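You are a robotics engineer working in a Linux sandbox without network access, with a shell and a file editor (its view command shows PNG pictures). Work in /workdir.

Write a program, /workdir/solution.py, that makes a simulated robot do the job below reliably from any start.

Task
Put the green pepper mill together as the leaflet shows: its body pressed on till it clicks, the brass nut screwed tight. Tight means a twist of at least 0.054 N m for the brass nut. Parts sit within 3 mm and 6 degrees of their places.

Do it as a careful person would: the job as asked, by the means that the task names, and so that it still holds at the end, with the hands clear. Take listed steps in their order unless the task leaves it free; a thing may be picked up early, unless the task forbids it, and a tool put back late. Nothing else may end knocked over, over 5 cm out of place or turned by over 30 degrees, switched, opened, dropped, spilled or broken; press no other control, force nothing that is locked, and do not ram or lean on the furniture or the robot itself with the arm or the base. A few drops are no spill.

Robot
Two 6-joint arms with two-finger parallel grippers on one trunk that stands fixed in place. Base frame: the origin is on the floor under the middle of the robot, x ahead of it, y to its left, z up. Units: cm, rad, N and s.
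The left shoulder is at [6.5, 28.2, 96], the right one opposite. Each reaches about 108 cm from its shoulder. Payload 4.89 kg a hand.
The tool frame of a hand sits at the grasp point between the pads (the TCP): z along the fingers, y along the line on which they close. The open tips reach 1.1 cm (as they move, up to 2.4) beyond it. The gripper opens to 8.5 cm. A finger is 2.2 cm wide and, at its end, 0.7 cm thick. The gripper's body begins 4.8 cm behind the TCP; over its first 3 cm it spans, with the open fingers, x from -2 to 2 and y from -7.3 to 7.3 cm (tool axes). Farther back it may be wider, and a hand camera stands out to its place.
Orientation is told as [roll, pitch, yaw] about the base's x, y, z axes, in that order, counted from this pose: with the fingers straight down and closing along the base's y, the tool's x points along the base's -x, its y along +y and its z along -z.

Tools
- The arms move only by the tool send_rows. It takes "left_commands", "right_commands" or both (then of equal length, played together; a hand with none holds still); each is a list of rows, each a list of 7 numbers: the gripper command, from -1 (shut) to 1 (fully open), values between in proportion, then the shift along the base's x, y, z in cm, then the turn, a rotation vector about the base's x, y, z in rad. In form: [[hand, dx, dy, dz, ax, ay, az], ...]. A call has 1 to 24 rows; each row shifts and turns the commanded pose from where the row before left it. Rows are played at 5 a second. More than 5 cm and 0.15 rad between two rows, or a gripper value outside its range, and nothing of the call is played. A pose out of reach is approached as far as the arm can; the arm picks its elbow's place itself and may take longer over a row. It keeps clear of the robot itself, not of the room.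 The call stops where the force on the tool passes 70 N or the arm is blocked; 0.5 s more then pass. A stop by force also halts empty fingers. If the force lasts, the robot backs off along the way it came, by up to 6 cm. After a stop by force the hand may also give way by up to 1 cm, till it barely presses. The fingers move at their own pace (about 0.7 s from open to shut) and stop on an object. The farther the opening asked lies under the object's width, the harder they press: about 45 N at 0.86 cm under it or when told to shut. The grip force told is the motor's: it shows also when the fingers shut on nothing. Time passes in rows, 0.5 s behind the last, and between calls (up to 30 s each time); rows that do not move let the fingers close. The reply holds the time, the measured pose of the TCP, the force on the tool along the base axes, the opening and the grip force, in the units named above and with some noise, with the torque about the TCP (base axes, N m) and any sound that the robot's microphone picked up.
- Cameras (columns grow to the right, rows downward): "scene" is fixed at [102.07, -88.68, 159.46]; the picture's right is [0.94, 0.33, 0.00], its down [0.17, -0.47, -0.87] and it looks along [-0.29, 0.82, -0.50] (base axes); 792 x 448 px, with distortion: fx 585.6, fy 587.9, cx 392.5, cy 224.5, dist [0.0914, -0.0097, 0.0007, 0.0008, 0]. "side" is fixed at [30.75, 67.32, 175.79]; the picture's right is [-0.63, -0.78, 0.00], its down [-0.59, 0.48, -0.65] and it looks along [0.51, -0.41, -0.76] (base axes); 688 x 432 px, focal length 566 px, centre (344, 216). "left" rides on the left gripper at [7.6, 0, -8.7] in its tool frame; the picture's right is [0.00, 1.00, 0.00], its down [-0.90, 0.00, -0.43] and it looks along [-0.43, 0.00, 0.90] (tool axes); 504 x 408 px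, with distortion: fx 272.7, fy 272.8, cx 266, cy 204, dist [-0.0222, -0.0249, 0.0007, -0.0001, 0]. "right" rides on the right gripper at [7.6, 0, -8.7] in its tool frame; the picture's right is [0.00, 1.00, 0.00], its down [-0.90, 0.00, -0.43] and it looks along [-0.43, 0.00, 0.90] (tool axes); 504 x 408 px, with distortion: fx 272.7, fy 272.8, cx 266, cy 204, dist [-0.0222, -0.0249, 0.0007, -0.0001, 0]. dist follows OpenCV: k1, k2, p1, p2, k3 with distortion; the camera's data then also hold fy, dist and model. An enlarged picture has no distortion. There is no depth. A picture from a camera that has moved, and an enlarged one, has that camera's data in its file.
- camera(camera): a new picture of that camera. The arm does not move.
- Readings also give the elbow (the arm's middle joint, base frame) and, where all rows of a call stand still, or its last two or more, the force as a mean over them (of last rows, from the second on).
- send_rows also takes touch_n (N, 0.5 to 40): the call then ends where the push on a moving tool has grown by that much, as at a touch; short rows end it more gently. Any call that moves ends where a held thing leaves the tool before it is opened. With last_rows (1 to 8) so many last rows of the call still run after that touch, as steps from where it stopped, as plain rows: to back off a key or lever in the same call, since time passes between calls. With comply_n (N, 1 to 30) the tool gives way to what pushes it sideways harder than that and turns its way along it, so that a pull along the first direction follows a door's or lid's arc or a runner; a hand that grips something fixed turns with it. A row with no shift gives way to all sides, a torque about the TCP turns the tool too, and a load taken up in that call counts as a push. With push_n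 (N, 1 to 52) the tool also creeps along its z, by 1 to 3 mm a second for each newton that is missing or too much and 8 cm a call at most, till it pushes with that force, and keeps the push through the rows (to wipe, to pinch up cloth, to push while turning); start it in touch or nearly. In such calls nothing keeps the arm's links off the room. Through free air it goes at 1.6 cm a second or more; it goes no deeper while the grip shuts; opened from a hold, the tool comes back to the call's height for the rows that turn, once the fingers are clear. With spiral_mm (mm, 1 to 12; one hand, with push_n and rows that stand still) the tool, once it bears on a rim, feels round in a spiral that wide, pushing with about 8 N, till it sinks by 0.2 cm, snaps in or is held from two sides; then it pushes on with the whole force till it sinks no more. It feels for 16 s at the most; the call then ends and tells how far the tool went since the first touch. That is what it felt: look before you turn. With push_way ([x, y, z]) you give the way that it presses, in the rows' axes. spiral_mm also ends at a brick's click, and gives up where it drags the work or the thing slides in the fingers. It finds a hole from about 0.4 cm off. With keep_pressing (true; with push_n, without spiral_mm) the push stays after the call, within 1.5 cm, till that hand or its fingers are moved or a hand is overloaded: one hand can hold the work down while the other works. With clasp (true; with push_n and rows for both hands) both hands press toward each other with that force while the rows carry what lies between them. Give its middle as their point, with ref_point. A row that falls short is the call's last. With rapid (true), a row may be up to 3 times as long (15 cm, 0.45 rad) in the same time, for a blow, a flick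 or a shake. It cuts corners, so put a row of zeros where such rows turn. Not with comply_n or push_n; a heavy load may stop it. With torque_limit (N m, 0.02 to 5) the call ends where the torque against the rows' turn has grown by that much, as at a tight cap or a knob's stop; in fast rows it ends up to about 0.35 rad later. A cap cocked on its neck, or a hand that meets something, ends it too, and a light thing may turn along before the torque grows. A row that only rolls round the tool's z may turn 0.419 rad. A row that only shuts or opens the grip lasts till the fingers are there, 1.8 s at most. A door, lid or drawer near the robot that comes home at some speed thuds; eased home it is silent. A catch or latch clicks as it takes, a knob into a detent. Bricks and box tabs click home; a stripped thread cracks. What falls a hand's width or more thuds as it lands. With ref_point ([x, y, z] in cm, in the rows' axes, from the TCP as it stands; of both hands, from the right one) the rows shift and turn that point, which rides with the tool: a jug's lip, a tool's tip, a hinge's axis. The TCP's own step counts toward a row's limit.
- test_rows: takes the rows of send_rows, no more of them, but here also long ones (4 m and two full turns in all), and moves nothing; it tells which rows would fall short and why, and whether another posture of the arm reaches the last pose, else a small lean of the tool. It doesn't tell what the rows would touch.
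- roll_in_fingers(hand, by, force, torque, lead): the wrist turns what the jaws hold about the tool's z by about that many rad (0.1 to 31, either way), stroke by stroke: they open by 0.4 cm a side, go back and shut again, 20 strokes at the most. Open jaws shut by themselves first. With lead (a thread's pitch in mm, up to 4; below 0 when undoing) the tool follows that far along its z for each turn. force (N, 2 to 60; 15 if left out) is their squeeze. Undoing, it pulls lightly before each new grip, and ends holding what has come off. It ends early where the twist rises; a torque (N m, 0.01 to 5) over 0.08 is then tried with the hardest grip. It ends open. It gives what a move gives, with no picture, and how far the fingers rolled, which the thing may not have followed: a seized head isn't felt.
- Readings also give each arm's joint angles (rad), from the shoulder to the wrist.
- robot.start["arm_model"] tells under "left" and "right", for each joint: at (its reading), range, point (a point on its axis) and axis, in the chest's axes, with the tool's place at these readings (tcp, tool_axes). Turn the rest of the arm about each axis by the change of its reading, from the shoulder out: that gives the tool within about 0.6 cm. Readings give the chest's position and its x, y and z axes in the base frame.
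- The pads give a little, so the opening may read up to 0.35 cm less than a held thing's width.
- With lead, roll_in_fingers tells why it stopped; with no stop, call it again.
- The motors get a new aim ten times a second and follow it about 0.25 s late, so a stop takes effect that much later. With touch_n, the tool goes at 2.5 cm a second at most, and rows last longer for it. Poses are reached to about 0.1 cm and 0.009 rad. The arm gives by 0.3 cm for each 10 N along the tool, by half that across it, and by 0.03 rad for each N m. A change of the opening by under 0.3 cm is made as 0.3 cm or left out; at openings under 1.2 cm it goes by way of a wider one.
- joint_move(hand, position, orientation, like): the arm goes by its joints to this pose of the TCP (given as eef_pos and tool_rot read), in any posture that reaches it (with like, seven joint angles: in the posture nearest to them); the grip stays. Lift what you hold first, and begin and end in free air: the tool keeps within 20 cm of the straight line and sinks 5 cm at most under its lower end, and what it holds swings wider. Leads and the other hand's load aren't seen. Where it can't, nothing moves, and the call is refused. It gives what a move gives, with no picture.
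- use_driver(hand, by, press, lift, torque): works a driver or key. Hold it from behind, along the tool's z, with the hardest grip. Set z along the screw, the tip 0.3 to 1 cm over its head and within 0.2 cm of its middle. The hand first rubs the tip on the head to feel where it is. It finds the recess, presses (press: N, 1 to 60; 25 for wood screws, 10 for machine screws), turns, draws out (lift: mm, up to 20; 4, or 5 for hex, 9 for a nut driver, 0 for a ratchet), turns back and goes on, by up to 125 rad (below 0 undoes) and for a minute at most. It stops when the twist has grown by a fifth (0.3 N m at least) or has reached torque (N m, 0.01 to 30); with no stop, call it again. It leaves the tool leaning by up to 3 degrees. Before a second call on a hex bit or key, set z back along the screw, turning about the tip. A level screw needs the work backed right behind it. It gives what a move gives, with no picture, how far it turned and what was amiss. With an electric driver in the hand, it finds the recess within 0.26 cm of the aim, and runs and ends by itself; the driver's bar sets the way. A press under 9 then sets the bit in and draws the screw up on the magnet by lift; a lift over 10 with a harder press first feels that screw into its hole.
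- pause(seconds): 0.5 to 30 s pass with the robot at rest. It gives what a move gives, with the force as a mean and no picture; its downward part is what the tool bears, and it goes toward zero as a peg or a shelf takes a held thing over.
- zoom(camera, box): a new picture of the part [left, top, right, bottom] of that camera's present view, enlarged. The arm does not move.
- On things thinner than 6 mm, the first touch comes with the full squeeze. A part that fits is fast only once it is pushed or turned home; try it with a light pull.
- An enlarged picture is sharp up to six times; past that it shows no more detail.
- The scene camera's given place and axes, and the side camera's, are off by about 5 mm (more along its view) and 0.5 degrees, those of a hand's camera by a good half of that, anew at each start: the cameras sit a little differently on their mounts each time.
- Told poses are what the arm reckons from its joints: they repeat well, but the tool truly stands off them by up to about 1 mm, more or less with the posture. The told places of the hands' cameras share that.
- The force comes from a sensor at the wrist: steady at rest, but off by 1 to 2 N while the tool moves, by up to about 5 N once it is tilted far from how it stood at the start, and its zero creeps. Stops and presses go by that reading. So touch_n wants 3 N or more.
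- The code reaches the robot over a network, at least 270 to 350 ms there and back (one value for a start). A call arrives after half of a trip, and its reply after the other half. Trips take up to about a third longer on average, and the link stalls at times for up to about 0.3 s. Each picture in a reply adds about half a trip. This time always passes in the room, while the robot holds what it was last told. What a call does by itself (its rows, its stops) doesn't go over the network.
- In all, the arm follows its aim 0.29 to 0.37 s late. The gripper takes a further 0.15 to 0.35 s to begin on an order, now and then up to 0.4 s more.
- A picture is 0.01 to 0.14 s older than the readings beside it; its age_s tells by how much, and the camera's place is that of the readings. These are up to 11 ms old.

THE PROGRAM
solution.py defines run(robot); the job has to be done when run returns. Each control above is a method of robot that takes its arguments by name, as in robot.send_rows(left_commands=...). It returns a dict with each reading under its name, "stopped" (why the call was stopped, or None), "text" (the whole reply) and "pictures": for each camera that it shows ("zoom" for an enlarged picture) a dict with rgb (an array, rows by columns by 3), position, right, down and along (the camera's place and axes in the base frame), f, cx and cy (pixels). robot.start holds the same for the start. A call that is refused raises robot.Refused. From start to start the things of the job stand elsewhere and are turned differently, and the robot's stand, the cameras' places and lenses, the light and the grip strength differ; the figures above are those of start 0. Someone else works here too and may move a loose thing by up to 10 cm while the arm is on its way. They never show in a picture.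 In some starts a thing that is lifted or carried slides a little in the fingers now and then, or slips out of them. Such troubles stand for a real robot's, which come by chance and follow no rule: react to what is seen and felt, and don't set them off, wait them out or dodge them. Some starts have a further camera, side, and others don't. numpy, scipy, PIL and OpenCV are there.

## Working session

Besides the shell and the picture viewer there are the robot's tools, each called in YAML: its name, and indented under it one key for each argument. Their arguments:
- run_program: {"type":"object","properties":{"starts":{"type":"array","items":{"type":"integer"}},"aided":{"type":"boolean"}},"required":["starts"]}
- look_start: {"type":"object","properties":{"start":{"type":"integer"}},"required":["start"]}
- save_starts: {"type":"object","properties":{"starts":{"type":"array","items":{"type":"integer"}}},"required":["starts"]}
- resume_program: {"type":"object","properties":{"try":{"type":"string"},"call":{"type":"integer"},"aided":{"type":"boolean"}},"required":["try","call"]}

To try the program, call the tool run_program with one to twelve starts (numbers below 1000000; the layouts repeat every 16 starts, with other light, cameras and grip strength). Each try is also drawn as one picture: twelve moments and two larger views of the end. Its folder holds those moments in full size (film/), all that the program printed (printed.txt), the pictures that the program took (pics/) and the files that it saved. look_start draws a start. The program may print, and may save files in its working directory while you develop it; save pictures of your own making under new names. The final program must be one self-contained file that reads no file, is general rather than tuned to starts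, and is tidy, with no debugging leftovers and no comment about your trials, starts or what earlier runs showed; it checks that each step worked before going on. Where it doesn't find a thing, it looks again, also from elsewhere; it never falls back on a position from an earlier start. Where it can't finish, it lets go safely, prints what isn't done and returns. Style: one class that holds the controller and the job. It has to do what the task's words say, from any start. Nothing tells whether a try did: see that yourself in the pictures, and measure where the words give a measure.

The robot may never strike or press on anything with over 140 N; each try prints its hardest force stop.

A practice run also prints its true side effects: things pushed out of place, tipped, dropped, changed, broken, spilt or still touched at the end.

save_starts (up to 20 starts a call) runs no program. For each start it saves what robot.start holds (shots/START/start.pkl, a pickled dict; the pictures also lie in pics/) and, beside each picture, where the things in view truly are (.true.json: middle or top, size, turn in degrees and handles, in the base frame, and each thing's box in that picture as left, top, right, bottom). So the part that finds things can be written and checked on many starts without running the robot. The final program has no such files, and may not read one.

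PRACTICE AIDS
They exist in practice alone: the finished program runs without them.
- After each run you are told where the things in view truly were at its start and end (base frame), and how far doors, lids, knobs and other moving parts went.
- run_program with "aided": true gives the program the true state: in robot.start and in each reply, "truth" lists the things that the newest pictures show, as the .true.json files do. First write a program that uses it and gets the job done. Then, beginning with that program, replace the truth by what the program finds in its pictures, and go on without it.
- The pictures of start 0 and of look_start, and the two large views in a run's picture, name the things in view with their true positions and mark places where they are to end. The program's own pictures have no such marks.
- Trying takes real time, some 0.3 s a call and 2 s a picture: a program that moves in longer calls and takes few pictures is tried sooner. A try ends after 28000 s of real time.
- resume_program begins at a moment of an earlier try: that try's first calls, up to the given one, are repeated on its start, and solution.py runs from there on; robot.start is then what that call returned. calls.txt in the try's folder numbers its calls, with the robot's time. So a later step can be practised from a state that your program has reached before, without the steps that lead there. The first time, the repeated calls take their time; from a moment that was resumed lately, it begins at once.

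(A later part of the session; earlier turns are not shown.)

```bash
cd /workdir; cat src/h_look*
```

```text
    # ------------------------------------------------------------- looking

    def in_picture(self, hand, tools, points):
        """Pixel places, in the hand camera's own picture, of points seen from tool poses."""
        lens = self.robot.start["pictures"][hand]
        seen = mapped(self.mount[hand] @ inverted(tools), points)
        slopes = np.clip(seen[..., :2] / np.maximum(seen[..., 2:], 1), -1.1, 1.1)
        squared, (k1, k2) = dot(slopes, slopes)[..., None], lens.get("dist", (0, 0))[:2]
        return slopes * (1 + k1 * squared + k2 * squared ** 2) * lens["f"] + [lens["cx"], lens["cy"]]

    def picture_size(self, hand):
        return np.array(self.robot.start["pictures"][hand]["rgb"].shape[1::-1])

    def load_solids(self, hand, tool):
        return [solid for name, held in [self.held.get(hand, (None, None))] if name
                for solid in solids_of({name: tool @ held})]

    def under_counter(self):
        return [box(shift(self.edge + 40), (40, 200, self.level - 0.5))]

    def eye(self, hand, tools):
        return (tools @ inverted(self.mount[hand]))[..., :3, 3]

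    def look(self, hand, points=None, margin=0.8):
        """A picture from a hand's camera, enlarged to some points or else of all that it sees."""
        size = self.picture_size(hand)
        centre = half = size / 2
        if points is not None:
            pixels = self.in_picture(hand, self.tool(hand), np.vstack([points + margin * way for way in np.eye(3)]
                                                                      + [points - margin * way for way in np.eye(3)]))
            low, high = np.clip(pixels.min(0), 0, size), np.clip(pixels.max(0), 0, size)
            half = half * np.clip(max((high - low) / size), 1 / 6, 1)
            centre = np.clip((low + high) / 2, half, size - half)
        picture = self.robot.zoom(camera=hand, box=np.round([*(centre - half), *(centre + half)]).astype(int).tolist())
        picture = picture["pictures"]["zoom"]
        view = {key: picture[key] for key in ("rgb", "f", "cx", "cy")}
        view.update(told=camera_pose(picture), opening=self.opening(hand))
        self.correct(hand, view)
        self.bias[hand] = view["tool"][:3, 3] - self.reading[hand + "_eef_pos"]
        return view

    def correct(self, hand, view):
        """Give a view the camera's true pose, as far as it is known."""
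        pose = shift(z=self.height_error[hand]) @ view["told"] @ self.camera_error[hand]
        tool = pose @ self.mount[hand]
        view.update(pose=pose, tool=tool, hiders=hand_solids(tool, view["opening"]) + self.load_solids(hand, tool))
        view["counter tones"] = self.counter_tones.get(hand)

    def visibility(self, hand, tool, targets):
        """The share of the targets' outsides that a hand's camera would see from a tool pose."""
        points = outline_of(targets)
        pixels = self.in_picture(hand, tool, points)
        seen = ((pixels > 8) & (pixels < self.picture_size(hand) - 8)).all(-1)
        lines = points[:, None] + (self.eye(hand, tool) - points)[:, None] * np.linspace(0.03, 0.9, 36)[:, None]
        others = without(self.things, *targets, *(name for name, _ in self.held.values()))
        hiders = hand_solids(tool, self.opening(hand)) + self.load_solids(hand, tool)
        for solid in hiders + solids_of(others) + self.furniture + self.under_counter():
            seen &= distance(lines, solid).min(1) > 0
        return seen.mean()

    def go_to_see(self, hand, targets, near, ranges=(24, 30), unlike=None, lowest=0.0):
        """Bring the camera to where it sees the targets well: near one tool pose, from another side than a second."""
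        points = outline_of(targets)
        centre = (points.min(0) + points.max(0)) / 2
        stances = [near - shift(*near[:3, 3]) + np.eye(4)]
        stances += [pointing(tilt, azimuth) for tilt in (0, 20, 40) for azimuth in range(0, 360, 30)]
        sights = [inverted(self.mount[hand]) @ shift(*(far * unit(np.array([across, down, 1]))))
                  for far in ranges for across in (-0.4, 0, 0.4) for down in (-0.15, 0.15, 0.4)]
        tools = np.array([shift(*centre) @ stance @ shift(*-sight[:3, 3]) for stance in stances for sight in sights])
        joints = joints_for(SIDE[hand], tools)
        costs = length((joints - joints_for(SIDE[hand], near)) * JOINT_LEVER)
        costs += 60 * length(rotation_between(tools, near)) + 25 * self.travel_risk(hand, joints)
        costs += 400 * (np.minimum(tools[:, 2, 3], self.eye(hand, tools)[:, 2]) < lowest)
        if unlike is not None:
            apart = length(unit(self.eye(hand, tools) - centre) - unit(self.eye(hand, unlike) - centre))
            costs += 400 * np.maximum(0.6 - apart, 0)
        best = (400.0, None)
        for k in np.argsort(costs):
            if costs[k] < best[0]:
                best = min(best, (costs[k] + 150 * (1 - self.visibility(hand, tools[k], targets)), k))
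        require(best[1] is not None, f"the {hand} hand finds no place to look from")
        self.go(hand, tools[best[1]])

    def overview(self, hand):
        """Pictures of the whole counter from above."""
        views = []
        for x, y, tilt, azimuth in SURVEY:
            self.go(hand, shift(x, y * SIDE[hand], SURVEY_HEIGHT) @ pointing(tilt, azimuth * SIDE[hand]))
            views.append(self.look(hand))
        return views

    def calibrate_hand(self, hand):
        """Find how the camera sits, from the counter's grain and from the open fingers."""
        self.park(OTHER[hand])
        self.set_opening(hand, FULL_OPENING)
        views = self.overview(hand)
        self.camera_error[hand], level, agreeing = calibrate(views, self.level)
        require(agreeing > 40, f"the {hand} camera can't measure the counter")
        if not self.counter_tones:
            self.level = level
        self.height_error[hand] = self.level - level
        grid = level_grid(np.arange(68, 88, 0.5), np.arange(-20, 20, 0.5), self.level)
        self.counter_tones[hand] = np.median(np.concatenate(
            [values[valid] for values, valid in (from_above(view, tones(view), grid) for view in views)]), 0)
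        tool = self.tool(hand)
        fingers = self.look(hand, mapped(tool, np.reshape(PAD_LINES, (-1, 3))), margin=0.8)
        found, support = fit(wire_shape(PAD_LINES), fingers["tool"], [dict(fingers, hiders=())],
                             (0.4, 0.4, 0.4, 0, 0, 0))
        found = found if support > 0.5 else tool
        found[:3, :3] = tool[:3, :3]
        self.mount[hand] = inverted(fingers["pose"]) @ found
        for view in views:
            self.correct(hand, view)
        return views

    def map_counter(self):
        """Calibrate both cameras, and find the counter, what stands round it, and every part."""
        views = [view for hand in ("right", "left") for view in self.calibrate_hand(hand)]
        bare = colour_map(views, "counter", self.level)
        self.edge, self.free_counter = counter_edge(bare), open_counter(bare)
        self.counter = [box(shift(self.edge + 39, 0, self.level / 2), (40, 200, self.level / 2))]
        self.fence_off(self.edge)
        leaflet = leaflet_pose(views, self.level, self.edge)
        if leaflet is not None:
            self.furniture.append(wedge(leaflet, *LEAFLET))
        self.take_stock("left", views)

    def fence_off(self, rearmost):
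        """Keep the hands from the back of the counter, where other things stand, except as far as the parts lie."""
        self.furniture[:2] = [box(shift(max(self.edge + back, rearmost + room) + 20, 0, self.level), (20, 200, height))
                              for back, room, height in ((30, 1.5, 6.5), (38, 6, 30))]

    def take_stock(self, hand, views=()):
        """Find the mill and all loose parts; for those that one hand doesn't find, the other looks too."""
        missing = [name for name in SEARCH_ORDER if name not in self.built[1:]]
        for hand, views in ((hand, views), (OTHER[hand], ())):
            if missing:
                self.park(OTHER[hand])
                views = views or self.overview(hand)
                rack = rack_pose(views, self.level)
                if rack is not None:
                    self.things["rack"] = rack
                missing = [name for name in missing if not self.identify(hand, name, views)]
        missing = [name for name in missing if name not in self.things]
        require(not missing, f"the {' and the '.join(missing)} can't be seen")
        self.fence_off(outline_of(without(self.things, "rack"))[:, 0].max())

    def group(self, name, pose):
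        """The poses of a part and, with the foot, of all that is built on it."""
        return {part: pose @ shift(z=SEAT[part]) for part in self.built} if name in self.built else {name: pose}

    def site(self):
        return shift(*self.things["foot"][:3, 3])

    def seat(self, name):
        return self.things["foot"] @ shift(z=SEAT[name])

    def mill(self):
        return self.group("foot", self.things["foot"])

    def is_on_mill(self, name, pose):
        return bool(self.built) and name != "foot" and length((middle(name, pose) - self.things["foot"][:3, 3])[:2]) < 2

    def fit_part(self, name, pose, views, reach, tipping=0.0):
        """(pose, support) of a part near a pose; it stays at rest unless it may tip."""
        parts = self.group(name, np.eye(4))
        turning = min(0.2 * reach, 0.14) if is_lying(pose) or "shaft" in parts else 0.0
        lengthwise = reach * (4 if name == "shaft" and is_lying(pose) else 1)
        pivot = shift(*middle(name, pose)) @ turn("z", np.arctan2(pose[1, 2], pose[0, 2]))
        others = without(apart_from(self.things, name, pose), *parts, *(part for part, _ in self.held.values()))
        hiders = solids_of(others) + self.under_counter()
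        if name == "spring" and not tipping:
            return fit_coils(pose, views, reach, hiders)
        return fit(turned_shape(*((part, place[2, 3]) for part, place in parts.items())), pose, views,
                   (lengthwise, reach, 0.1 + tipping, tipping, tipping, turning), pivot, hiders)

    def guesses(self, name, views):
        """For each place where a part may be, the poses that it may have there."""
        on_mill = name in self.things and self.is_on_mill(name, self.things[name])
        if name in self.things and not on_mill:
            yield [self.things[name]]
        lying = [rest for rest in rests(name) if is_lying(rest)]
        for _, x, y, yaw in sightings(views, "body" if name == "foot" and "body" in self.built else name, self.level):
            if name in self.built:
                poses = [np.eye(4)]
            elif yaw is not None:
                poses = [turn("z", way) @ shift(ahead) @ rest for ahead in (0, -1.8, 1.8) for rest in lying
                         for way in (yaw, yaw + np.pi)]
            elif name == "shaft":
                poses = [shift(z=SHAFT_IN_RACK) @ turn("z", way) for way in np.radians([0, 22, 45, 67])]
            else:
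                poses = [rest for rest in rests(name) if not is_lying(rest)]
                ways = AZIMUTHS[7:18:2] if name == "spring" else AZIMUTHS[::2]
                poses += [turn("z", way) @ rest for rest in lying for way in ways if name != "body"]
            poses = [shift(x, y, self.level) @ pose for pose in poses]
            if self.is_vacant(name, poses[0]) and not self.is_on_mill(name, poses[0]):
                yield poses
        if on_mill:
            yield [shift(z=height) @ self.seat(name) for height in (0, 0.8)]

    def is_vacant(self, name, pose):
        """Whether a part can be at this pose: on the counter, and not inside another thing."""
        taken = solids_of(without(self.things, "rack", *self.group(name, pose))) + self.furniture[1:]
        point = middle(name, pose)
        free = point[0] > self.edge - 1 and all(distance(point, solid) > 0 for solid in taken)
        return free or self.is_on_mill(name, pose)

    def sure(self, name):
        """The support that leaves no doubt about a part, or about the mill so far."""
        return SURE[name if name not in self.built[:-1] else "mill"]

    def add_view(self, hand, target, views, margin):
        """Add a close picture of a place, from a new side."""
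        if views or self.visibility(hand, self.tool(hand), target) < 0.9:
            self.go_to_see(hand, target, self.tool(hand), (38, 44), views[0]["tool"] if views else None,
                           lowest=self.level + SHAFT_TIP + 5)
        views.append(self.look(hand, outline_of(target), margin))

    def examine(self, hand, name, poses, views):
        """Look at a place once more; gives (support, pose) of the guess that fits best there."""
        target, best = self.group(name, poses[0]), (0.0, poses[0])
        reach = 1.4 if "body" in target else 0.6
        self.add_view(hand, target, views, 1 + 2 * reach)
        for count, pose in enumerate(poses):
            for share in (1, 0.5):
                pose, support = self.fit_part(name, pose, views, share * reach, 0.15 * self.is_on_mill(name, pose))
            if self.is_vacant(name, pose):
                best = max(best, (support + 0.05 * (lean(pose) < 10), pose), key=first)
            if count and best[0] > self.sure(name) and name != "shaft" and len(views) == 1:
                break
        return best

    def examine_propped(self, hand, name, poses, views):
        """(support, pose) of a part at a place, from two sides, if it need not rest flat on the counter."""
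        if len(views) < 2:
            self.add_view(hand, {name: poses[0]}, views, 2.8)
        best = (0.0, poses[0])
        for pose in (propped for pose in poses for propped in propped_poses(name, pose, self.level)):
            for reach, tipping in ((0.8, 0.25), (0.3, 0.1)):
                pose, support = self.fit_part(name, pose, views, reach, tipping)
            if self.is_vacant(name, pose) and grounded(name, pose, self.level)[2, 3] < pose[2, 3] + 0.4:
                best = max(best, (support, pose), key=first)
        return best

    def identify(self, hand, name, views):
        """Look closely at the places where a part may be; tells whether it was found."""
        best, sure, places = (0.0, None), self.sure(name), []
        for poses in self.guesses(name, views):
            close = []
            support, pose = self.examine(hand, name, poses, close)
            if name in LOOK_ALIKE and support > 0.75 * sure and (is_lying(pose) or support < 0.72):
                support, pose = self.examine(hand, name, poses, close)
            best = max(best, (support, pose), key=first)
            places.append((poses, close))
            if support > sure:
                break
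        if best[0] < 0.85 * sure and name not in (*self.built, "spring"):
            for poses, close in places[:3]:
                support, pose = self.examine_propped(hand, name, poses, close)
                if support > max(best[0] + 0.08, 0.85 * sure):
                    best = support, pose
                    break
        if best[0] > 0.75 * sure:
            self.things.update(self.group(name, best[1]))
        return best[0] > 0.75 * sure

    def track(self, hand, name, views, reach):
        """Add a picture of a loose part, or of the mill so far, to those taken; tells whether it is there."""
        views.append(self.look(hand, outline_of(self.group(name, self.things[name])), margin=0.6 + reach))
        tipping = 0.1 * self.is_on_mill(name, self.things[name])
        pose, support = self.fit_part(name, self.things[name], views, reach, tipping)
        if is_lying(pose) and name in ("ring", "nut"):
            centre = shift(*middle(name, pose))
            end_for_end, rival = self.fit_part(name, centre @ turn("z", np.pi) @ inverted(centre) @ pose, views, reach)
            if rival > support + 0.07:
                self.things[name] = end_for_end
                return False
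        _, support = self.fit_part(name, pose, views[-1:], 0.02, 0.05 * tipping)
        if support < 0.55 * self.sure(name):
            return False
        self.things.update(self.group(name, pose))
        return True

    def sees_mill(self, hand):
        """Whether one look shows the mill where it was measured."""
        view = self.look(hand, outline_of(self.mill()), margin=1.2)
        pose, support = self.fit_part("foot", self.things["foot"], [view], 0.3)
        return support > self.sure("foot") and length((pose - self.things["foot"])[:3, 3]) < 0.6

    def locate_mill(self, hand, near):
        """Measure the mill's place from two sides; if it has been moved, look round for it first."""
        for last_try in (False, True):
            before, views = self.things["foot"], []
            for reach in (0.5, 0.2):
                self.go_to_see(hand, self.mill(), near, unlike=views[0]["tool"] if views else None)
                if not self.track(hand, "foot", views, reach):
                    break
            else:
                return
            require(not last_try and self.identify(hand, "foot", [self.look(hand)]), "the mill isn't where it was")
            near = shift(*(self.things["foot"] - before)[:3, 3]) @ near

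    def picture_of_hold(self, hand, margin=0.8):
        name, held = self.held[hand]
        points = outline_of({name: np.eye(4)}) * [1, 1, min(1, 8 / HEIGHT[name])]
        view = self.look(hand, mapped(self.tool(hand) @ held, points), margin)
        others = apart_from(self.things, name, view["tool"] @ held)
        view["hiders"] = hand_solids(view["tool"], view["opening"]) + solids_of(others)
        return view

    def learn_hold(self, hand):
        """Note how a part that has just been gripped looks between the fingers."""
        if self.held[hand][0] == "spring":
            return
        view, (name, held) = self.picture_of_hold(hand), self.held[hand]
        shape = turned_shape((name, 0.0))
        pose, _ = fit(shape, view["tool"] @ held, [view], (0.02, 0.04, 0.02, 0.004, 0.004, 0.004), view["tool"])
        self.held[hand], self.imprint = (name, inverted(view["tool"]) @ pose), imprint(shape, pose, view)

    def check_hold(self, hand):
        """See how the held part sits now: as before, slid along its axis, or slid and turned between the pads."""
        if self.held[hand][0] == "spring":
            return
        view, (name, held) = self.picture_of_hold(hand), self.held[hand]
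        fits = [fit(self.imprint, view["tool"] @ held, [view], spread, view["tool"] @ contact(name, held))
                for spread in (KEPT, SLID, SWUNG)]
        pose, support = fits[np.argmax(np.nan_to_num([support for _, support in fits]) - [0, 0.05, 0.12])]
        self.held[hand] = name, inverted(view["tool"]) @ pose
        if not support > 0.58:
            self.find_hold(hand)

    def find_hold(self, hand):
        """Search a wider picture for a held part that has slid or swung far."""
        view, (name, held) = self.picture_of_hold(hand, 3.5), self.held[hand]
        pose, pivot = view["tool"] @ held, view["tool"] @ contact(name, held)
        guesses = [(pivot @ turn("y", angle) @ inverted(pivot) @ pose, SWUNG) for angle in (0, 0.35, -0.35, 0.7, -0.7)]
        guesses += [(shift(*far * way) @ pose, spread) for far in (0.8, 1.6, 2.4, 3.2) for way, spread in
                    ((pose[:3, 2], SLID), (-pose[:3, 2], SLID), (-UP, SWUNG))]
        shape = turned_shape((name, 0.0))
        fits = [fit(shape, guess, [view], spread, pivot) for guess, spread in [(pose, KEPT), *guesses]]
        handicaps = [0] + [0.05 if spread == SLID else 0.1 for _, spread in guesses]
        pose, _ = fits[np.argmax(np.nan_to_num([support for _, support in fits]) - handicaps)]
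        self.held[hand] = name, inverted(view["tool"]) @ pose
        self.learn_hold(hand)
```

```bash
cd /workdir; cat src/a_head.py src/a_shapes.py src/b_geom.py
```

```text
"""Assembles the pepper mill: foot, shaft, ring, spring, body, guide, top, nut.

Lengths are in cm. A pose is a 4 x 4 matrix in the base frame. A part's own
frame has its origin in the middle of its underside and z along its axis.
"""
import functools
import itertools

import cv2
import numpy as np
from scipy import ndimage
from scipy.optimize import least_squares
from scipy.sparse.csgraph import dijkstra
from scipy.spatial.transform import Rotation

SIDE = {"left": 1, "right": -1}
OTHER = {"left": "right", "right": "left"}
UP = np.array([0.0, 0.0, 1.0])
DOWNWARD = np.diag([-1.0, 1.0, -1.0, 1.0])
FULL_OPENING = 8.5
PAD_HALF_WIDTH = 1.1

# Half-sections of the parts: corners (radius, height, whether the corner shows as a line).
PROFILE = {
    "foot": [(1.6, 0, 0), (3.1, 0, 1), (3.1, 0.2, 1), (3.1, 1.48, 1), (3.0, 1.6, 1), (2.25, 1.6, 0), (2.25, 2.5, 1),
             (2.14, 2.6, 1), (1.94, 2.6, 1), (1.84, 2.5, 1), (1.84, 1.6, 0), (1.48, 1.6, 1)],
    "shaft": [(0, 0, 0), (0.3, 0, 0), (0.3, 1.1, 0), (1.1, 1.1, 1), (0.72, 2.7, 1), (0.32, 2.7, 0), (0.32, 16.5, 0),
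              (0.2, 16.9, 0), (0.2, 17.9, 0), (0.12, 18, 0), (0, 18, 0)],
    "ring": [(1.33, 0, 1), (1.79, 0, 1), (1.8, 1.8, 1), (1.04, 1.8, 1), (0.94, 1.6, 1)],
    "spring": [(0, 0, 0), (0.69, 0, 0), (0.69, 2.4, 0), (0, 2.4, 0)],
    "body": [(2.34, 0, 1), (2.76, 0, 1), (2.86, 0.9, 0), (2.79, 1.8, 0), (2.29, 3.8, 0), (2.08, 5.8, 0), (2.09, 7, 0),
             (2.28, 8.8, 0), (2.59, 10.3, 0), (2.6, 10.9, 0), (2.45, 11.2, 1), (1.56, 11.2, 1), (1.49, 11.06, 1),
             (1.45, 3.0, 0), (2.3, 1.2, 0)],
    "guide": [(0.64, 0, 1), (1.29, 0, 0), (1.45, 0.15, 0), (1.45, 1.2, 0), (1.9, 1.2, 1), (1.9, 1.5, 1), (0.9, 1.5, 0),
              (0.9, 2.4, 1), (0.8, 2.5, 1), (0.47, 2.5, 1)],
    "top": [(0, 0, 0), (2.33, 0, 1), (2.35, 0.14, 1), (1.99, 0.53, 0), (2.51, 1.4, 0), (2.76, 2.43, 0), (2.57, 3.3, 0),
            (1.85, 4.08, 0), (0.9, 4.37, 0), (0, 4.4, 0)],
    "nut": [(0, 0, 0), (1.07, 0, 1), (1.09, 1.23, 0), (0.8, 1.6, 1), (0, 1.6, 0)],
}

# Edges of the fully open pads, in the tool frame.
PAD_LINES = [[(x0, s * y0, z0), (x1, s * y1, z1)] for s in (-1, 1) for (x0, y0, z0), (x1, y1, z1) in (
    ((-1.1, 4.26, -2.62), (-1.1, 4.26, 0.4)), ((1.1, 4.41, -2.62), (1.1, 4.41, 0.4)),
    ((1.1, 4.92, -2.62), (1.1, 4.92, 0.4)), ((-1.1, 4.28, -2.62), (-1.1, 4.42, -2.62)),
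    ((1.1, 4.41, -2.62), (-1.1, 4.41, -2.62)), ((1.0, 4.33, 0.92), (1.0, 4.8, 0.92)))]
HEIGHT = {name: max(corner[1] for corner in profile) for name, profile in PROFILE.items()}
RADIUS = {name: max(corner[0] for corner in profile) for name, profile in PROFILE.items()}

# The leaflet's easel: half its depth and length, its height, and how far behind its middle the top edge lies.
LEAFLET = (9.65, 21.0, 26.5, 5.6)

# Half the length, width and height of the block in which the shaft stands.
RACK = np.array([3.5, 3.0, 0.9])

# Cylinders (radius, bottom, top) that cover each thing.
BANDS = {name: [(RADIUS[name], 0, HEIGHT[name])] for name in PROFILE}
BANDS.update(foot=[(3.1, 0, 1.6), (2.25, 1.6, 2.6)], shaft=[(1.1, 1.1, 2.7), (0.42, 0, 18)], rack=[(4.6, 0, 1.8)],
             body=[(2.86, 0, 3.2), (2.6, 3.2, 11.2)], guide=[(1.9, 0, 1.5), (0.9, 1.5, 2.5)])

# The leaflet's order, and how high above the counter each part comes to rest (the nut: before it is turned).
SEAT = {"foot": 0.0, "shaft": 0.56, "ring": 1.6, "spring": 3.2, "body": 1.65, "guide": 11.6, "top": 13.1, "nut": 18.0}
ORDER = list(SEAT)[1:]
SHAFT_TIP = SEAT["shaft"] + HEIGHT["shaft"]
SHAFT_IN_RACK = 0.7
FLANGE = 1.35
SQUARE = (0.3, 2.7, 16.5)

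# The spring's underside is dark, so its bright patch lies this much higher than it does.
COIL_SHADE = 0.1

# How wide each part is where it is held, and the wider places (bottom, top, width) that serve if need be.
WIDTH = {"foot": 4.5, "shaft": 0.6, "ring": 3.55, "spring": 1.4, "body": 4.25, "guide": 1.8, "top": 5.45, "nut": 2.15}
BULGES = {"guide": [(0, FLANGE, 3.8)], "body": [(0, 1.8, 5.7), (10.3, 11.2, 5.2)]}
SLACK, SQUEEZE, BACK_OFF = 1.6, 0.5, 6.0

# Colours as tones (see there) over those of the counter: middle and spread.
COLOUR = {
    "counter": ((0, 0, 0), (0.35, 0.15, 0.1)), "steel": ((0.4, -0.3, -0.15), (0.35, 0.12, 0.08)),
    "white": ((1.0, -0.33, -0.14), (0.3, 0.15, 0.12)), "green": ((0, -1.15, 0.13), (0.6, 0.35, 0.15)),
    "brass": ((0.15, 0.15, 0.88), (0.6, 0.25, 0.3)), "wood": ((0.53, 0.05, 0.26), (0.25, 0.12, 0.1)),
}
COLOUR_OF = {"foot": "steel", "shaft": "steel", "ring": "white", "spring": "steel", "body": "green",
             "guide": "white", "top": "green", "nut": "brass", "rack": "wood"}

# ------------------------------------------------------------------ geometry

def shift(x=0.0, y=0.0, z=0.0):
    pose = np.eye(4)
    pose[:3, 3] = x, y, z
    return pose


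def turn(axis, angle):
    """Pose, or poses, turned about an axis through the origin."""
    angle = np.asarray(angle, float)
    axis = np.eye(3)["xyz".index(axis)] if isinstance(axis, str) else axis
    pose = np.tile(np.eye(4), angle.shape + (1, 1))
    rotation = Rotation.from_rotvec(angle.reshape(-1, 1) * axis).as_matrix()
    pose[..., :3, :3] = rotation.reshape(angle.shape + (3, 3))
    return pose


def mapped(pose, points):
    """Points (n, 3) of a frame, or of several frames, in the frame above."""
    return points @ np.swapaxes(pose[..., :3, :3], -1, -2) + pose[..., None, :3, 3]


def inverted(pose):
    return np.linalg.inv(pose)


def length(vectors):
    return np.linalg.norm(vectors, axis=-1)


def unit(vectors):
    return vectors / (length(vectors)[..., None] + 1e-12)


def dot(a, b):
    return np.sum(a * b, axis=-1)


def rotation_between(start, end):
    return Rotation.from_matrix(end[..., :3, :3] @ np.swapaxes(start[..., :3, :3], -1, -2)).as_rotvec()


def lean(pose):
    """Angle of a frame's z from the vertical, in degrees."""
    return float(np.degrees(np.arccos(np.clip(pose[2, 2], -1, 1))))


def is_lying(pose):
    return 10 < lean(pose) < 170


def heading(pose):
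    return float(np.arctan2(pose[1, 0], pose[0, 0]))


def pointing(tilt, azimuth):
    """The tool tilted from straight down, camera underneath, toward an azimuth (degrees)."""
    return turn("z", np.radians(azimuth)) @ turn("y", -np.radians(tilt)) @ DOWNWARD


def box(pose, half):
    return "box", inverted(pose), np.array(half, float)


def cylinder(pose, radius, bottom, top):
    return "cylinder", inverted(pose @ shift(z=(bottom + top) / 2)), np.array([radius, (top - bottom) / 2])


def wedge(pose, *size):
    return "wedge", inverted(pose), np.array(size)


def distance(points, solid):
    """Signed distance of points from a box, a cylinder or a wedge."""
    kind, to_local, size = solid
    x, y, z = np.moveaxis(points @ to_local[:3, :3].T + to_local[:3, 3], -1, 0)
    if kind == "cylinder":
        gaps = [np.hypot(x, y) - size[0], abs(z) - size[1]]
    elif kind == "wedge":
        depth, half, height, ridge = size
        slopes = [(s * (x - ridge) * height + (z - height) * (depth - s * ridge)) / np.hypot(depth - s * ridge, height)
                  for s in (-1, 1)]
        gaps = [np.max([*slopes, z - height], axis=0), abs(y) - half]
    else:
        gaps = [abs(x) - size[0], abs(y) - size[1], abs(z) - size[2]]
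    outside = np.sqrt(sum(np.maximum(gap, 0) ** 2 for gap in gaps))
    return outside + np.minimum(functools.reduce(np.maximum, gaps), 0)


# ------------------------------------------------------------- arm and hand

SHOULDER = np.array([6.0, 42.0, 96.0])
UPPER_ARM, FOREARM, WRIST_OFFSET, WRIST_LINK, HAND_LENGTH = 42.5, 39.2, 13.4, 10.0, 24.2
JOINT_LEVER = np.array([70.0, 50.0, 40.0, 25.0, 25.0, 12.0])

# Among the spheres that cover an arm and its hand: the arm's, those below its elbow, the hand's bulky ones.
ARM, LOWER_ARM, BULKY = slice(0, 27), slice(0, 14), slice(27, 41)


def arm_plane(swing):
    forward = np.stack([np.cos(swing), np.sin(swing), np.zeros_like(swing)], -1)
    return forward, np.cross(UP, forward)


def joints_for(side, poses):
    """Swing, shoulder, elbow, wrist pitch, wrist yaw and roll; the elbow is 0 out of reach."""
    x, z = poses[..., :3, 0], poses[..., :3, 2]
    wrist = poses[..., :3, 3] - HAND_LENGTH * z - SHOULDER * [1, side, 1]
    span = np.maximum(length(wrist[..., :2]), WRIST_OFFSET)
    swing = np.arctan2(wrist[..., 1], wrist[..., 0]) + side * np.arcsin(WRIST_OFFSET / span)
    forward, normal = arm_plane(swing)
    link = unit(np.cross(z, normal))
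    reach = wrist - WRIST_LINK * link
    out, up = dot(reach, forward), reach[..., 2]
    elbow = np.arccos(np.clip((out ** 2 + up ** 2 - UPPER_ARM ** 2 - FOREARM ** 2) / (2 * UPPER_ARM * FOREARM), -1, 1))
    shoulder = np.arctan2(out, up) - np.arctan2(FOREARM * np.sin(elbow), UPPER_ARM + FOREARM * np.cos(elbow))
    pitch = np.arctan2(-link[..., 2], dot(link, forward))
    yaw = np.arccos(np.clip(-side * dot(z, normal), -1, 1))
    roll = np.arctan2(side * dot(np.cross(z, link), x), -dot(link, x))
    return np.stack([swing, shoulder, elbow, pitch, yaw, roll], -1)


def arm_at(side, joints):
    """The tool's poses and the centres and radii of spheres that cover the arm."""
    swing, shoulder, elbow, pitch, yaw, roll = (joints[..., i, None] for i in range(6))
    forward, normal = arm_plane(swing[..., 0])
    inward = -side * normal
    base = SHOULDER * [1, side, 1]
    knee = base + UPPER_ARM * (np.sin(shoulder) * forward + np.cos(shoulder) * UP)
    end = knee + FOREARM * (np.sin(shoulder + elbow) * forward + np.cos(shoulder + elbow) * UP)
    link = np.cos(pitch) * forward - np.sin(pitch) * UP
    z = np.cos(yaw) * inward + np.sin(yaw) * np.cross(normal, link)
    x = -np.cos(roll) * link + side * np.sin(roll) * np.cross(z, link)
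    corner = end + WRIST_OFFSET * inward
    wrist = corner + WRIST_LINK * link
    poses = np.tile(np.eye(4), joints.shape[:-1] + (1, 1))
    poses[..., :3, :] = np.stack([x, np.cross(z, x), z, wrist + HAND_LENGTH * z], -1)
    spheres = [(knee + (end - knee) * t + 0.7 * inward, 5.2) for t in np.linspace(0.1, 0.9, 9)]
    spheres += [(end + t * inward, 5.5) for t in (-1.5, 2, 6, 10, 13.4)]
    spheres += [(knee + t * inward, 7.0) for t in (2, 8, 14)]
    spheres += [(corner + t * link, 5.3) for t in (-1.5, 3.5, 7, 11)]
    spheres += [(wrist + t * z, 5.2) for t in (-2, 2, 5.5, 9, 12)] + [(knee + 1.07 * (end - knee), 5.4)]
    return poses, np.stack([c for c, _ in spheres], -2), np.array([r for _, r in spheres])


def joint_room(joints):
    """How far a posture stays from joint limits and singularities, scaled like a gap in cm."""
    _, shoulder, elbow, pitch, yaw, roll = np.moveaxis(joints, -1, 0)
    return np.min([10 * (elbow - 0.2), 10 * (2.7 - elbow), 5 * (yaw - 0.35), 5 * (2.75 - yaw),
                   10 * (2.95 - abs(roll)), 10 * (2.0 - abs(pitch)), 10 * (1.6 - abs(shoulder))], axis=0)


def finger_reach(opening):
    return float(np.interp(opening, [0, 2, 4, 6, 8.5], [2.45, 2.47, 2.3, 1.94, 1.15]))


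@functools.lru_cache(None)
def hand_spheres(opening):
    """Rows of x, y, z and radius in the tool frame; the first rows are the bulky parts."""
    tip, half = finger_reach(opening), opening / 2
    spheres = [(x, y, z, 2.3) for x, z in ((7.6, -9.3), (8.0, -10.6), (4.6, -10.5)) for y in (-0.7, 0.7)]
    spheres += [(-4.1, y, z, 2.1) for y in (-0.6, 0.6) for z in (-9.1, -11.2)]
    spheres += [(0, y, -7.0, 2.6) for y in (-3, 0, 3)] + [(0, 0, -10.5, 4.0)]
    for s in (-1, 1):
        spheres += [(x, s * (half + 0.35), tip - z, 0.4) for x in (-0.75, 0, 0.75) for z in (0.4, 1.3, 2.3, 3.3)]
        spheres += [(x, s * (half + y), tip - 0.05, 0.05) for x in (-1.05, 1.05) for y in (0.05, 0.65)]
        for x in (-0.65, 0.65):
            spheres += [(x, s * (half + 0.85), tip - z, 0.75) for z in (1.5, 2.8)]
            spheres += [(x, s * (half + y), tip - z, 1.2) for y, z in ((1.1, 4.6), (2.2, 5.6))]
            spheres += [(x, s * (3.2 + 0.65 * half), -4.8, 1.5), (x, s * (5.0 + 0.27 * half), -7.4, 1.7)]
    return np.array(spheres, float)


def hand_solids(tool, opening):
    """Boxes for what of the hand may hide things from its own camera."""
    tip, half = finger_reach(opening), opening / 2
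    solids = [box(tool @ shift(z=-7.5), (2.1, 7.5, 2.9))]
    for s in (-1, 1):
        solids.append(box(tool @ shift(0, s * (half + 0.37), tip - 1.9), (1.15, 0.42, 1.95)))
        solids.append(box(tool @ shift(0, s * (half + 1.1), tip - 2.6), (1.2, 0.55, 1.9)))
        solids.append(box(tool @ shift(0, s * (half / 2 + 3.2), tip - 5.8), (2.0, 3.7 - half / 2 + 0.5, 2.1)))
    return solids
```

```bash
cd /workdir; cat src/e_find.py src/e_grasp.py
```

```text
# ------------------------------------------------ finding things by colour

CELL = 0.25
MAP_X, MAP_Y = np.arange(42, 108, CELL), np.arange(-46, 46, CELL)


def likeness(view, colour):
    if colour not in view:
        middle, spread = COLOUR[colour]
        offset = (blur(tones(view), 0.7) - view["counter tones"] - middle) / spread
        view[colour] = np.exp(-0.5 * dot(offset, offset)).astype(np.float32)
    return view[colour]


def brightness(view, least):
    """Near 1 where a picture is brighter than the counter by more than least, else 0."""
    return np.clip(3 * (tones(view)[..., 0] - view["counter tones"][0] - least), 0, 1).astype(np.float32)


def colour_map(views, colour, height):
    """How much each cell of a level plane has this colour, over all views that show it."""
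    total, count = 0.0, 0.0
    for view in views:
        values, valid = from_above(view, likeness(view, colour), level_grid(MAP_X, MAP_Y, height))
        total, count = total + values * valid, count + valid
    return (total / np.maximum(count, 1)).astype(np.float32)


def patch_scores(colours, half_length, half_width, yaw=0.0, hole=0.0):
    """How well a patch of the colour with round ends stands out at each cell."""
    x, y = np.mgrid[-36:37, -36:37] * CELL
    along, across = x * np.cos(yaw) + y * np.sin(yaw), y * np.cos(yaw) - x * np.sin(yaw)
    radius = np.hypot(np.maximum(abs(along) - half_length + half_width, 0), across)
    inside, around = (radius < half_width) & (radius >= hole), abs(radius - half_width - 1.1) < 0.5
    kernel = inside / inside.sum() - 0.9 * around / around.sum()
    return cv2.filter2D(colours, -1, kernel, borderType=cv2.BORDER_CONSTANT)


def best_cells(scores, count, least):
    """(score, x, y, layer) of the highest peaks in a stack of score maps."""
    top = scores.max(0)
    cells = np.argwhere((top == ndimage.maximum_filter(top, 21)) & (top > least))
    peaks = [(top[i, j], MAP_X[i], MAP_Y[j], int(scores[:, i, j].argmax())) for i, j in cells]
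    return sorted(peaks, reverse=True)[:count]


def upright_sightings(views, name, level):
    special = {"rack": (3.0, [1.8]), "body": (2.2, [2, 5, 8])}
    radius, heights = special.get(name) or (RADIUS[name], [0.65 * HEIGHT[name]])
    maps = [colour_map(views, COLOUR_OF[name], level + height) for height in heights]
    scores = [patch_scores(colours, radius, radius, hole=1.0 * (name == "ring")) for colours in maps]
    return [(score, x, y, None) for score, x, y, _ in best_cells(np.min(scores, 0)[None], 5, 0.08)]


def sightings(views, name, level):
    """Likely places of a thing, best first, as (score, x, y, yaw); yaw is None unless it is long and lies."""
    found = upright_sightings(views, "rack" if name == "shaft" else name, level)
    if name not in ("body", "shaft"):
        return found
    half_width, step = (2.4, 12) if name == "body" else (0.4, 3)
    yaws = np.radians(np.arange(0, 180, step))
    colours = colour_map(views, COLOUR_OF[name], level + half_width + 0.3)
    scores = np.array([patch_scores(colours, HEIGHT[name] / 2, half_width, yaw) for yaw in yaws])
    if name == "shaft":
        scores *= 2 * blur(colour_map(views, "counter", level), 12)
    lying = [(score, x, y, yaws[k]) for score, x, y, k in best_cells(scores, 3, 0.1)]
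    if name == "shaft":
        return found[:1] + lying + found[1:2]
    return sorted(found[:2] + lying[:2], reverse=True, key=lambda sighting: sighting[0])


def rack_pose(views, level):
    """The pose of the shaft's rack, from the edges of its top, or None."""
    corners = RACK * [(1, 1, 2), (1, -1, 2), (-1, -1, 2), (-1, 1, 2)]
    shape = wire_shape(list(zip(corners, np.roll(corners, 1, 0))))
    fits = [fit(shape, shift(x, y, level) @ turn("z", yaw), views, (0.4, 0.4, 0.03, 0, 0, 0.12))
            for _, x, y, _ in sightings(views, "rack", level)[:1] for yaw in np.radians(range(0, 180, 20))]
    return max((found for found in fits if found[1] > 0.12), key=lambda found: found[1], default=[None])[0]


def coil_contrast(view, pose, moves, hiders):
    """For each move of the spring, how much brighter a picture is inside its outline than outside, point by point."""
    eye, centre = view["pose"][:3, 3], middle("spring", pose)
    points, tangents = shown_edges(turned_shape(("spring", 0.0)), pose, view, hiders)
    if len(points) < 12:
        return np.zeros((len(moves), 0))
    if "coils" not in view:
        size = 2 * int(0.2 * view["f"] / length(centre - eye)) + 1
        gap = cv2.getStructuringElement(cv2.MORPH_ELLIPSE, (size, size))
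        view["coils"] = cv2.morphologyEx(brightness(view, 0.35), cv2.MORPH_CLOSE, gap)
    outward = unit(np.cross(points - eye, tangents))
    outward *= np.sign(dot(outward, points - centre))[:, None]
    bands = (np.vstack([points + side * way * outward for way in (0.08, 0.2, 0.32)]) for side in (-1, 1))
    inner, outer = (sample(view["coils"], *project(view, mapped(moves, band + COIL_SHADE * UP))[:2]) for band in bands)
    return inner - outer


def fit_coils(pose, views, reach, hiders):
    """(pose, support) of the resting spring, from its bright patch: its coils are too alike to serve as edges."""
    for span in (2 * reach, 0.4 * reach):
        centre, steps = middle("spring", pose), np.linspace(-span, span, 11)
        turns = turn("z", steps[2:-2] / 2 if is_lying(pose) else [0.0]) @ shift(*-centre)
        moves = np.concatenate([shift(*centre + [x, y, 0]) @ turns for x in steps for y in steps])
        contrast = np.hstack([coil_contrast(view, pose, moves, hiders) for view in views])
        if not contrast.size:
            return pose, np.nan
        pose = moves[contrast.mean(1).argmax()] @ pose
    return pose, contrast.mean(1).max()


def counter_edge(bare):
    """The x at which the counter begins, from the map of its colour."""
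    across = np.percentile(bare[:, abs(MAP_Y) < 25], 65, axis=1)
    return float(MAP_X[np.argmax(ndimage.gaussian_filter1d(across, 2, order=1) * (MAP_X < 85))])


def open_counter(bare):
    """How far each cell lies from the counter's edge and from anything larger than a part."""
    small = cv2.getStructuringElement(cv2.MORPH_ELLIPSE, (45, 45))
    free = cv2.morphologyEx((blur(bare, 1.5) > 0.3).astype(np.uint8), cv2.MORPH_CLOSE, small)
    return ndimage.distance_transform_edt(np.pad(free, 1))[1:-1, 1:-1] * CELL


def leaflet_pose(views, level, edge):
    """The pose of the leaflet's easel on the counter, or None."""
    depth, half, height, ridge = LEAFLET
    bright = [brightness(view, 0.55) for view in views]

    def border(grow):
        """Points round the leaning board, so far outside its edges."""
        slope = np.array([ridge + depth, 0, height])
        ups, alongs = np.linspace(-grow, length(slope) + grow, 12), np.linspace(-half - grow, half + grow, 12)
        return np.array([[-depth, y, 0] + up * unit(slope) for up in ups for y in alongs
                         if up in ups[[0, -1]] or y in alongs[[0, -1]]])

    def card(poses, points):
        least = np.full((len(poses), len(points)), 2.0)
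        for view, image in zip(views, bright):
            values, valid = from_above(view, image, mapped(poses, points))
            least = np.where(valid, np.minimum(least, values), least)
        return np.where(least < 2, least - 0.3, 0).mean(1)

    best = np.array([edge + depth + 5, 0.0, 0.0])
    for margin, spans, counts in ((1.5, (5, 60, 0), (6, 61, 1)), (0.6, (2.4, 2.4, 0.14), (13, 13, 11))):
        trials = best + list(itertools.product(*(np.linspace(-s, s, n) for s, n in zip(spans, counts))))
        poses = turn("z", trials[:, 2])
        poses[:, :3, 3] = trials * [1, 1, 0] + level * UP
        scores = card(poses, border(-margin)) - card(poses, border(margin))
        best = trials[scores.argmax()]
    return poses[scores.argmax()] if scores.max() > 0.2 else None


@functools.lru_cache(None)
def rests(name):
    """The poses in which a part can rest, over the point under its middle, the most upright first."""
    outline = np.array([(s * r, z) for r, z, _ in PROFILE[name] for s in (-1, 1)], np.float32)
    hull = cv2.convexHull(outline)[:, 0].astype(float)
    middle, poses = np.array([0, HEIGHT[name] / 2]), {}
    for start, end in zip(hull, np.roll(hull, -1, 0)):
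        way = unit(end - start)
        normal = np.array([way[1], -way[0]])
        if normal[0] > -1e-6 and -0.3 < (middle - start) @ way < length(end - start) + 0.3:
            angle = np.arctan2(abs(normal[0]), -normal[1])
            poses[angle] = shift(z=(start - middle) @ normal) @ turn("y", angle) @ shift(z=-middle[1])
    poses = [poses[angle] for angle in sorted(poses)]
    return {"shaft": list(filter(is_lying, poses)), "spring": poses[:2]}.get(name, poses)

# ---------------------------------------------------------- parts and grasps

def first(items):
    return items[0]


def require(condition, trouble):
    if not condition:
        raise RuntimeError(trouble)


def middle(name, pose):
    return pose[:3, 3] + pose[:3, 2] * BANDS[name][-1][2] / 2


def solids_of(things):
    return [box(pose @ shift(z=RACK[2]), RACK + [0.15, 0.15, 0]) if name == "rack" else cylinder(pose, *band)
            for name, pose in things.items() for band in BANDS[name]]


def outline_of(things):
    """Points on the outsides of things."""
    angles = np.linspace(0, 2 * np.pi, 6, endpoint=False)
    return np.concatenate([mapped(pose, np.array([(radius * np.cos(a), radius * np.sin(a), z) for a in angles
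                                                  for radius, bottom, top in BANDS[name]
                                                  for z in np.linspace(bottom, top, 2 + int((top - bottom) / 4))]))
                           for name, pose in things.items()])


def grounded(name, pose, level):
    """A pose raised or lowered until the part's lowest point is at this level."""
    lowest = min(pose[2, 3] + z * pose[2, 2] - radius * length(pose[2, :2]) for radius, z, _ in PROFILE[name])
    return shift(z=level - lowest) @ pose


def propped_poses(name, pose, level):
    """Poses near a resting one that a part may have if it has landed on something."""
    centre = shift(*middle(name, pose))
    tilts = [] if is_lying(pose) else [turn(np.array([np.cos(a), np.sin(a), 0]), 0.5) for a in AZIMUTHS[::4]]
    return [grounded(name, pose, level + 2 * RACK[2]),
            *(grounded(name, centre @ tilt @ inverted(centre) @ pose, level) for tilt in (np.eye(4), *tilts))]


def spheres_of(name, pose):
    """Rows of x, y, z and radius that roughly cover a part."""
    rows = []
    for radius, bottom, top in BANDS[name]:
        inset = min(0.6 * radius, (top - bottom) / 2)
        heights = np.linspace(bottom + inset, top - inset, 1 + int((top - bottom) / 2))
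        rows += [(*(pose[:3, 3] + z * pose[:3, 2]), 0.3 + 1.1 * radius) for z in heights]
    return np.array(rows)


def without(things, *names):
    return {name: pose for name, pose in things.items() if name not in names}


def apart_from(things, name, pose):
    """The things that a part at this pose has to stay out of: the shaft may stand in its rack."""
    return without(things, name, "rack") if name == "shaft" and not is_lying(pose) else without(things, name)


TILTS = (0, 20, 40, -20, 10, 30, 52, -40)


def grasp(name, tilt, height, depth, across=0.0):
    """The tool in a part's frame: the pads reach depth past the part's axis at this height."""
    return shift(z=height) @ pointing(tilt, 0) @ shift(-across, 0, depth - finger_reach(WIDTH[name]))


def corner_grasp(name, tilt, height):
    """A grasp with the pads' lowest corner at this height."""
    across = PAD_HALF_WIDTH * np.clip(tilt / 28, -1, 1)
    return grasp(name, tilt, height + (PAD_HALF_WIDTH - abs(across)) * abs(np.sin(np.radians(tilt))), 0, across)


def shallow_grasp(name, tilt, height, beyond):
    """A grasp for a lying part: the pads' tips cross its axis at this height, and reach only so far beyond it."""
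    return grasp(name, tilt, height, 0, min(beyond / np.cos(np.radians(tilt)) - PAD_HALF_WIDTH, 0.8))


@functools.lru_cache(None)
def grasps(name):
    """The ways to hold a part for putting it on, the best first."""
    if name == "shaft":
        return [*(grasp(name, tilt, 7.0, 1.25) for tilt in (40, 50, 62)),
                *(shallow_grasp(name, tilt, 6.5, 0.6) for tilt in (50, 62))]
    if name == "body":
        return [*(grasp(name, tilt, 6.3, 1.65) for tilt in (50, 60, 72)),
                *(grasp(name, tilt, 7.6, 1.4) for tilt in (42, 60, 80))]
    if name == "spring":
        return [*(corner_grasp(name, tilt, 0.7) for tilt in (42, 50)), shallow_grasp(name, 50, 1.3, 0.5)]
    if name == "top":
        return [grasp(name, tilt, 2.5, 1.6) for tilt in TILTS]
    height = {"foot": 1.72, "ring": 1.0, "guide": 1.63, "nut": 0.35}[name]
    return [corner_grasp(name, tilt, height) for tilt in ((42, 50) if name == "ring" else TILTS)]


@functools.lru_cache(None)
def all_grasps(name):
    """Those, and further ways that only serve to move a part or to turn it over."""
    if name == "foot":
        return grasps(name)
    if name == "guide":
        ways = ((33, 0), (-33, 0), (15, 0), (-15, 0), (103, 0), (-103, 0), (118, -0.3), (-131, 0.3))
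        return grasps(name) + [grasp(name, tilt, FLANGE, 0.7, across) for tilt, across in ways]
    if name == "shaft":
        more = [grasp(name, 90, height, 0.9 - 0.052 * height) for height in (4.5, 7, 10, 12.5)]
        inverse = [grasp(name, 90, 10.5, 0.5), *(shallow_grasp(name, 55, height, 0.45) for height in (7.5, 11))]
    elif name == "body":
        more = [grasp(name, tilt, height, 1.2) for tilt in (72, 90, 108, 120) for height in (5.2, 7.4)]
        more += [grasp(name, tilt, height, 1.4) for tilt in (65, 90, 115) for height in (1.6, 10.0)]
        inverse = [grasp(name, tilt, 5.4, 1.3) for tilt in (45, 65, 90)]
    else:
        inverse = [grasp(name, tilt, HEIGHT[name] / 2, min(RADIUS[name] - spare, 1.3))
                   for tilt, spare in ((90, 0.2), (79, 0.38), (101, 0.38))]
        inverse += [grasp(name, tilt, 2.2, 1.2) if name == "top" else corner_grasp(name, tilt, 0.4) for tilt in TILTS]
        inverse += [shallow_grasp(name, tilt, HEIGHT[name] / 2, RADIUS[name] - 0.2) for tilt in (40, 62)]
        more = inverse + [grasp(name, 90, HEIGHT[name] / 2, RADIUS[name] - spare) @ turn("z", roll) @ shift(aside)
                          for roll in (-np.pi / 2, np.pi / 2) for spare, aside in ((0.3, 0), (0.4, 0.7), (0.4, -0.7))
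                          if name in LOOK_ALIKE]
    return grasps(name) + more + [shift(z=HEIGHT[name]) @ turn("y", np.pi) @ hold for hold in inverse]


def width_in(name, hold):
    """How wide a part is between the pads, which may also hold it from end to end."""
    if abs(hold[2, 1]) > 0.9:
        return HEIGHT[name]
    pad = mapped(hold, np.array([(x, 0, z) for x in (-PAD_HALF_WIDTH, PAD_HALF_WIDTH) for z in (0, 2.4)]))[:, 2]
    return next((width for bottom, top, width in BULGES.get(name, ()) if pad.min() < top and pad.max() > bottom),
                WIDTH[name])


def contact(name, held):
    """The frame, in the tool's, where the pads touch a held part; its z lies along the part."""
    return shift(z=finger_reach(WIDTH[name]) - 0.8) @ turn("y", np.arctan2(held[0, 2], held[2, 2]))


def rise_at_mill(name):
    """How far above its seat a part is clear of the mill."""
    return (HEIGHT["foot"] if name == "shaft" else SHAFT_TIP) + 2.5 - SEAT[name]


def straight(start, end, step):
    """Poses along a straight way, at most step apart."""
    way, rotation = end[:3, 3] - start[:3, 3], rotation_between(start, end)
    shares = np.linspace(0, 1, 2 + int(max(length(way) / step, length(rotation) / 0.1)))
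    poses = turn(unit(rotation), shares * length(rotation)) @ start
    poses[:, :3, 3] = start[:3, 3] + shares[:, None] * way
    return poses


def level_ways(start, goal):
    """Ways between two poses that run level, at various heights, and turn and change height at various places."""
    line, lowest = straight(start, goal, 1.0), min(start[2, 3], goal[2, 3])
    across = unit(np.cross(UP, (goal - start)[:3, 3]))
    for share, climb, aside in itertools.product((0, 0.25, 0.5, 0.75, 1), (0, 4, 9, 16), (0, 6, -6, 12, -12)):
        between = shift(*aside * across) @ line[int(share * (len(line) - 1))]
        before, after = (max(end[2, 3], lowest + climb) for end in (start, goal))
        corners = [start, *(shift(z=height - pose[2, 3]) @ pose for pose, height in
                            ((start, before), (between, before), (between, after), (goal, after))), goal]
        yield np.concatenate([[start], *(straight(a, b, CARRY_STEP)[1:] for a, b in zip(corners, corners[1:])
                                         if not np.allclose(a, b))])


def barrier(gap):
    """Grows steeply as a gap closes; RISKY is reached at about half a centimetre."""
    return np.maximum(gap - 0.3, 0.01) ** -2.0


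def nearest_gap(points, radii, centres, sizes):
    """The least gap between two sets of spheres, for each of the leading entries."""
    products = points @ np.swapaxes(centres, -1, -2)
    squares = dot(points, points)[..., None] + dot(centres, centres)[..., None, :] - 2 * products
    return (np.sqrt(np.maximum(squares, 0)) - radii[:, None] - sizes).min((-1, -2))


def arm_spheres(hand, joints, opening, load=()):
    """Centres and radii of the spheres over an arm, its hand and its load, in that order."""
    tools, centres, radii = arm_at(SIDE[hand], joints)
    carried = np.vstack([hand_spheres(opening), *load])
    return np.concatenate([centres, mapped(tools, carried[:, :3])], -2), np.append(radii, carried[:, 3])


def detours(hand, ends):
    """Postures that may serve on the way between two others."""
    side = SIDE[hand]
    start, goal = arm_at(side, ends)[0]
    inward = unit((SHOULDER * [1, side, 1] - goal[:3, 3]) * [1, 1, 0])
    steps = ((0, 5, 0), (0, 12, 0), (0, 22, 0), (0, 0, 8), (8, 8, 0), (8, 18, 0), (18, 22, 0), (20, 8, 0))
    near = joints_for(side, np.array([shift(*(back * inward + up * UP)) @ end @ shift(z=-out)
                                      for end in (start, goal) for back, up, out in steps]))
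    mixed = np.hstack([near[:, :3], np.roll(near[:, 3:], len(steps), 0)])
    return np.vstack([joints_for(side, np.array([HOME[hand], shift(18, -16 * side, 2) @ HOME[hand]])), near, mixed])


RISKY, MOST_DARING = 25.0, 3.0
FREE_STEP, CARRY_STEP = 3.5, 1.5
AZIMUTHS = np.radians(np.arange(0, 360, 15))
HOME = {hand: shift(36, 30 * side, 122) @ DOWNWARD for hand, side in SIDE.items()}
SURVEY = ((56, 8, 5, 0), (66, 14, 15, -45), (62, 8, -10, -115), (60, -2, 15, 40), (70, 8, 28, 0))
SURVEY_HEIGHT, STANDARD_COUNTER = 121.5, 90.0
SURE = dict(dict.fromkeys(SEAT, 0.62), shaft=0.45, spring=0.5, mill=0.4)
LOOK_ALIKE = ("ring", "spring", "nut")
KEPT, SLID, SWUNG = ((0.01, 0.03, 0.01, 0.003, 0.003, 0.003), (0.03, 0.03, 0.35, 0.003, 0.005, 0.003),
                     (0.35, 0.04, 0.35, 0.02, 0.15, 0.02))
NUDGES = ((0, 0), (0, 0), (0.1, 0), (-0.1, 0), (0, 0.1), (0, -0.1))
TWISTS = tuple((0, 0, np.radians(angle)) for angle in (0, 22, 45, -22, 10, -35))
PRESS_OPENING, PRESS_RISE, MILL_LIFT = 3.3, 8.0, 3.4
PITCH, NUT_TRAVEL, NUT_RISE = 0.7, 0.5, 4.0
SQUARE_PLAY, GRIP_GIVE = 0.22, 1.15
SPRING_SLIDE = 1.9
ATTEMPTS = 5
SEARCH_ORDER = ("shaft", "body", "top", "foot", "guide", "ring", "nut", "spring")
```

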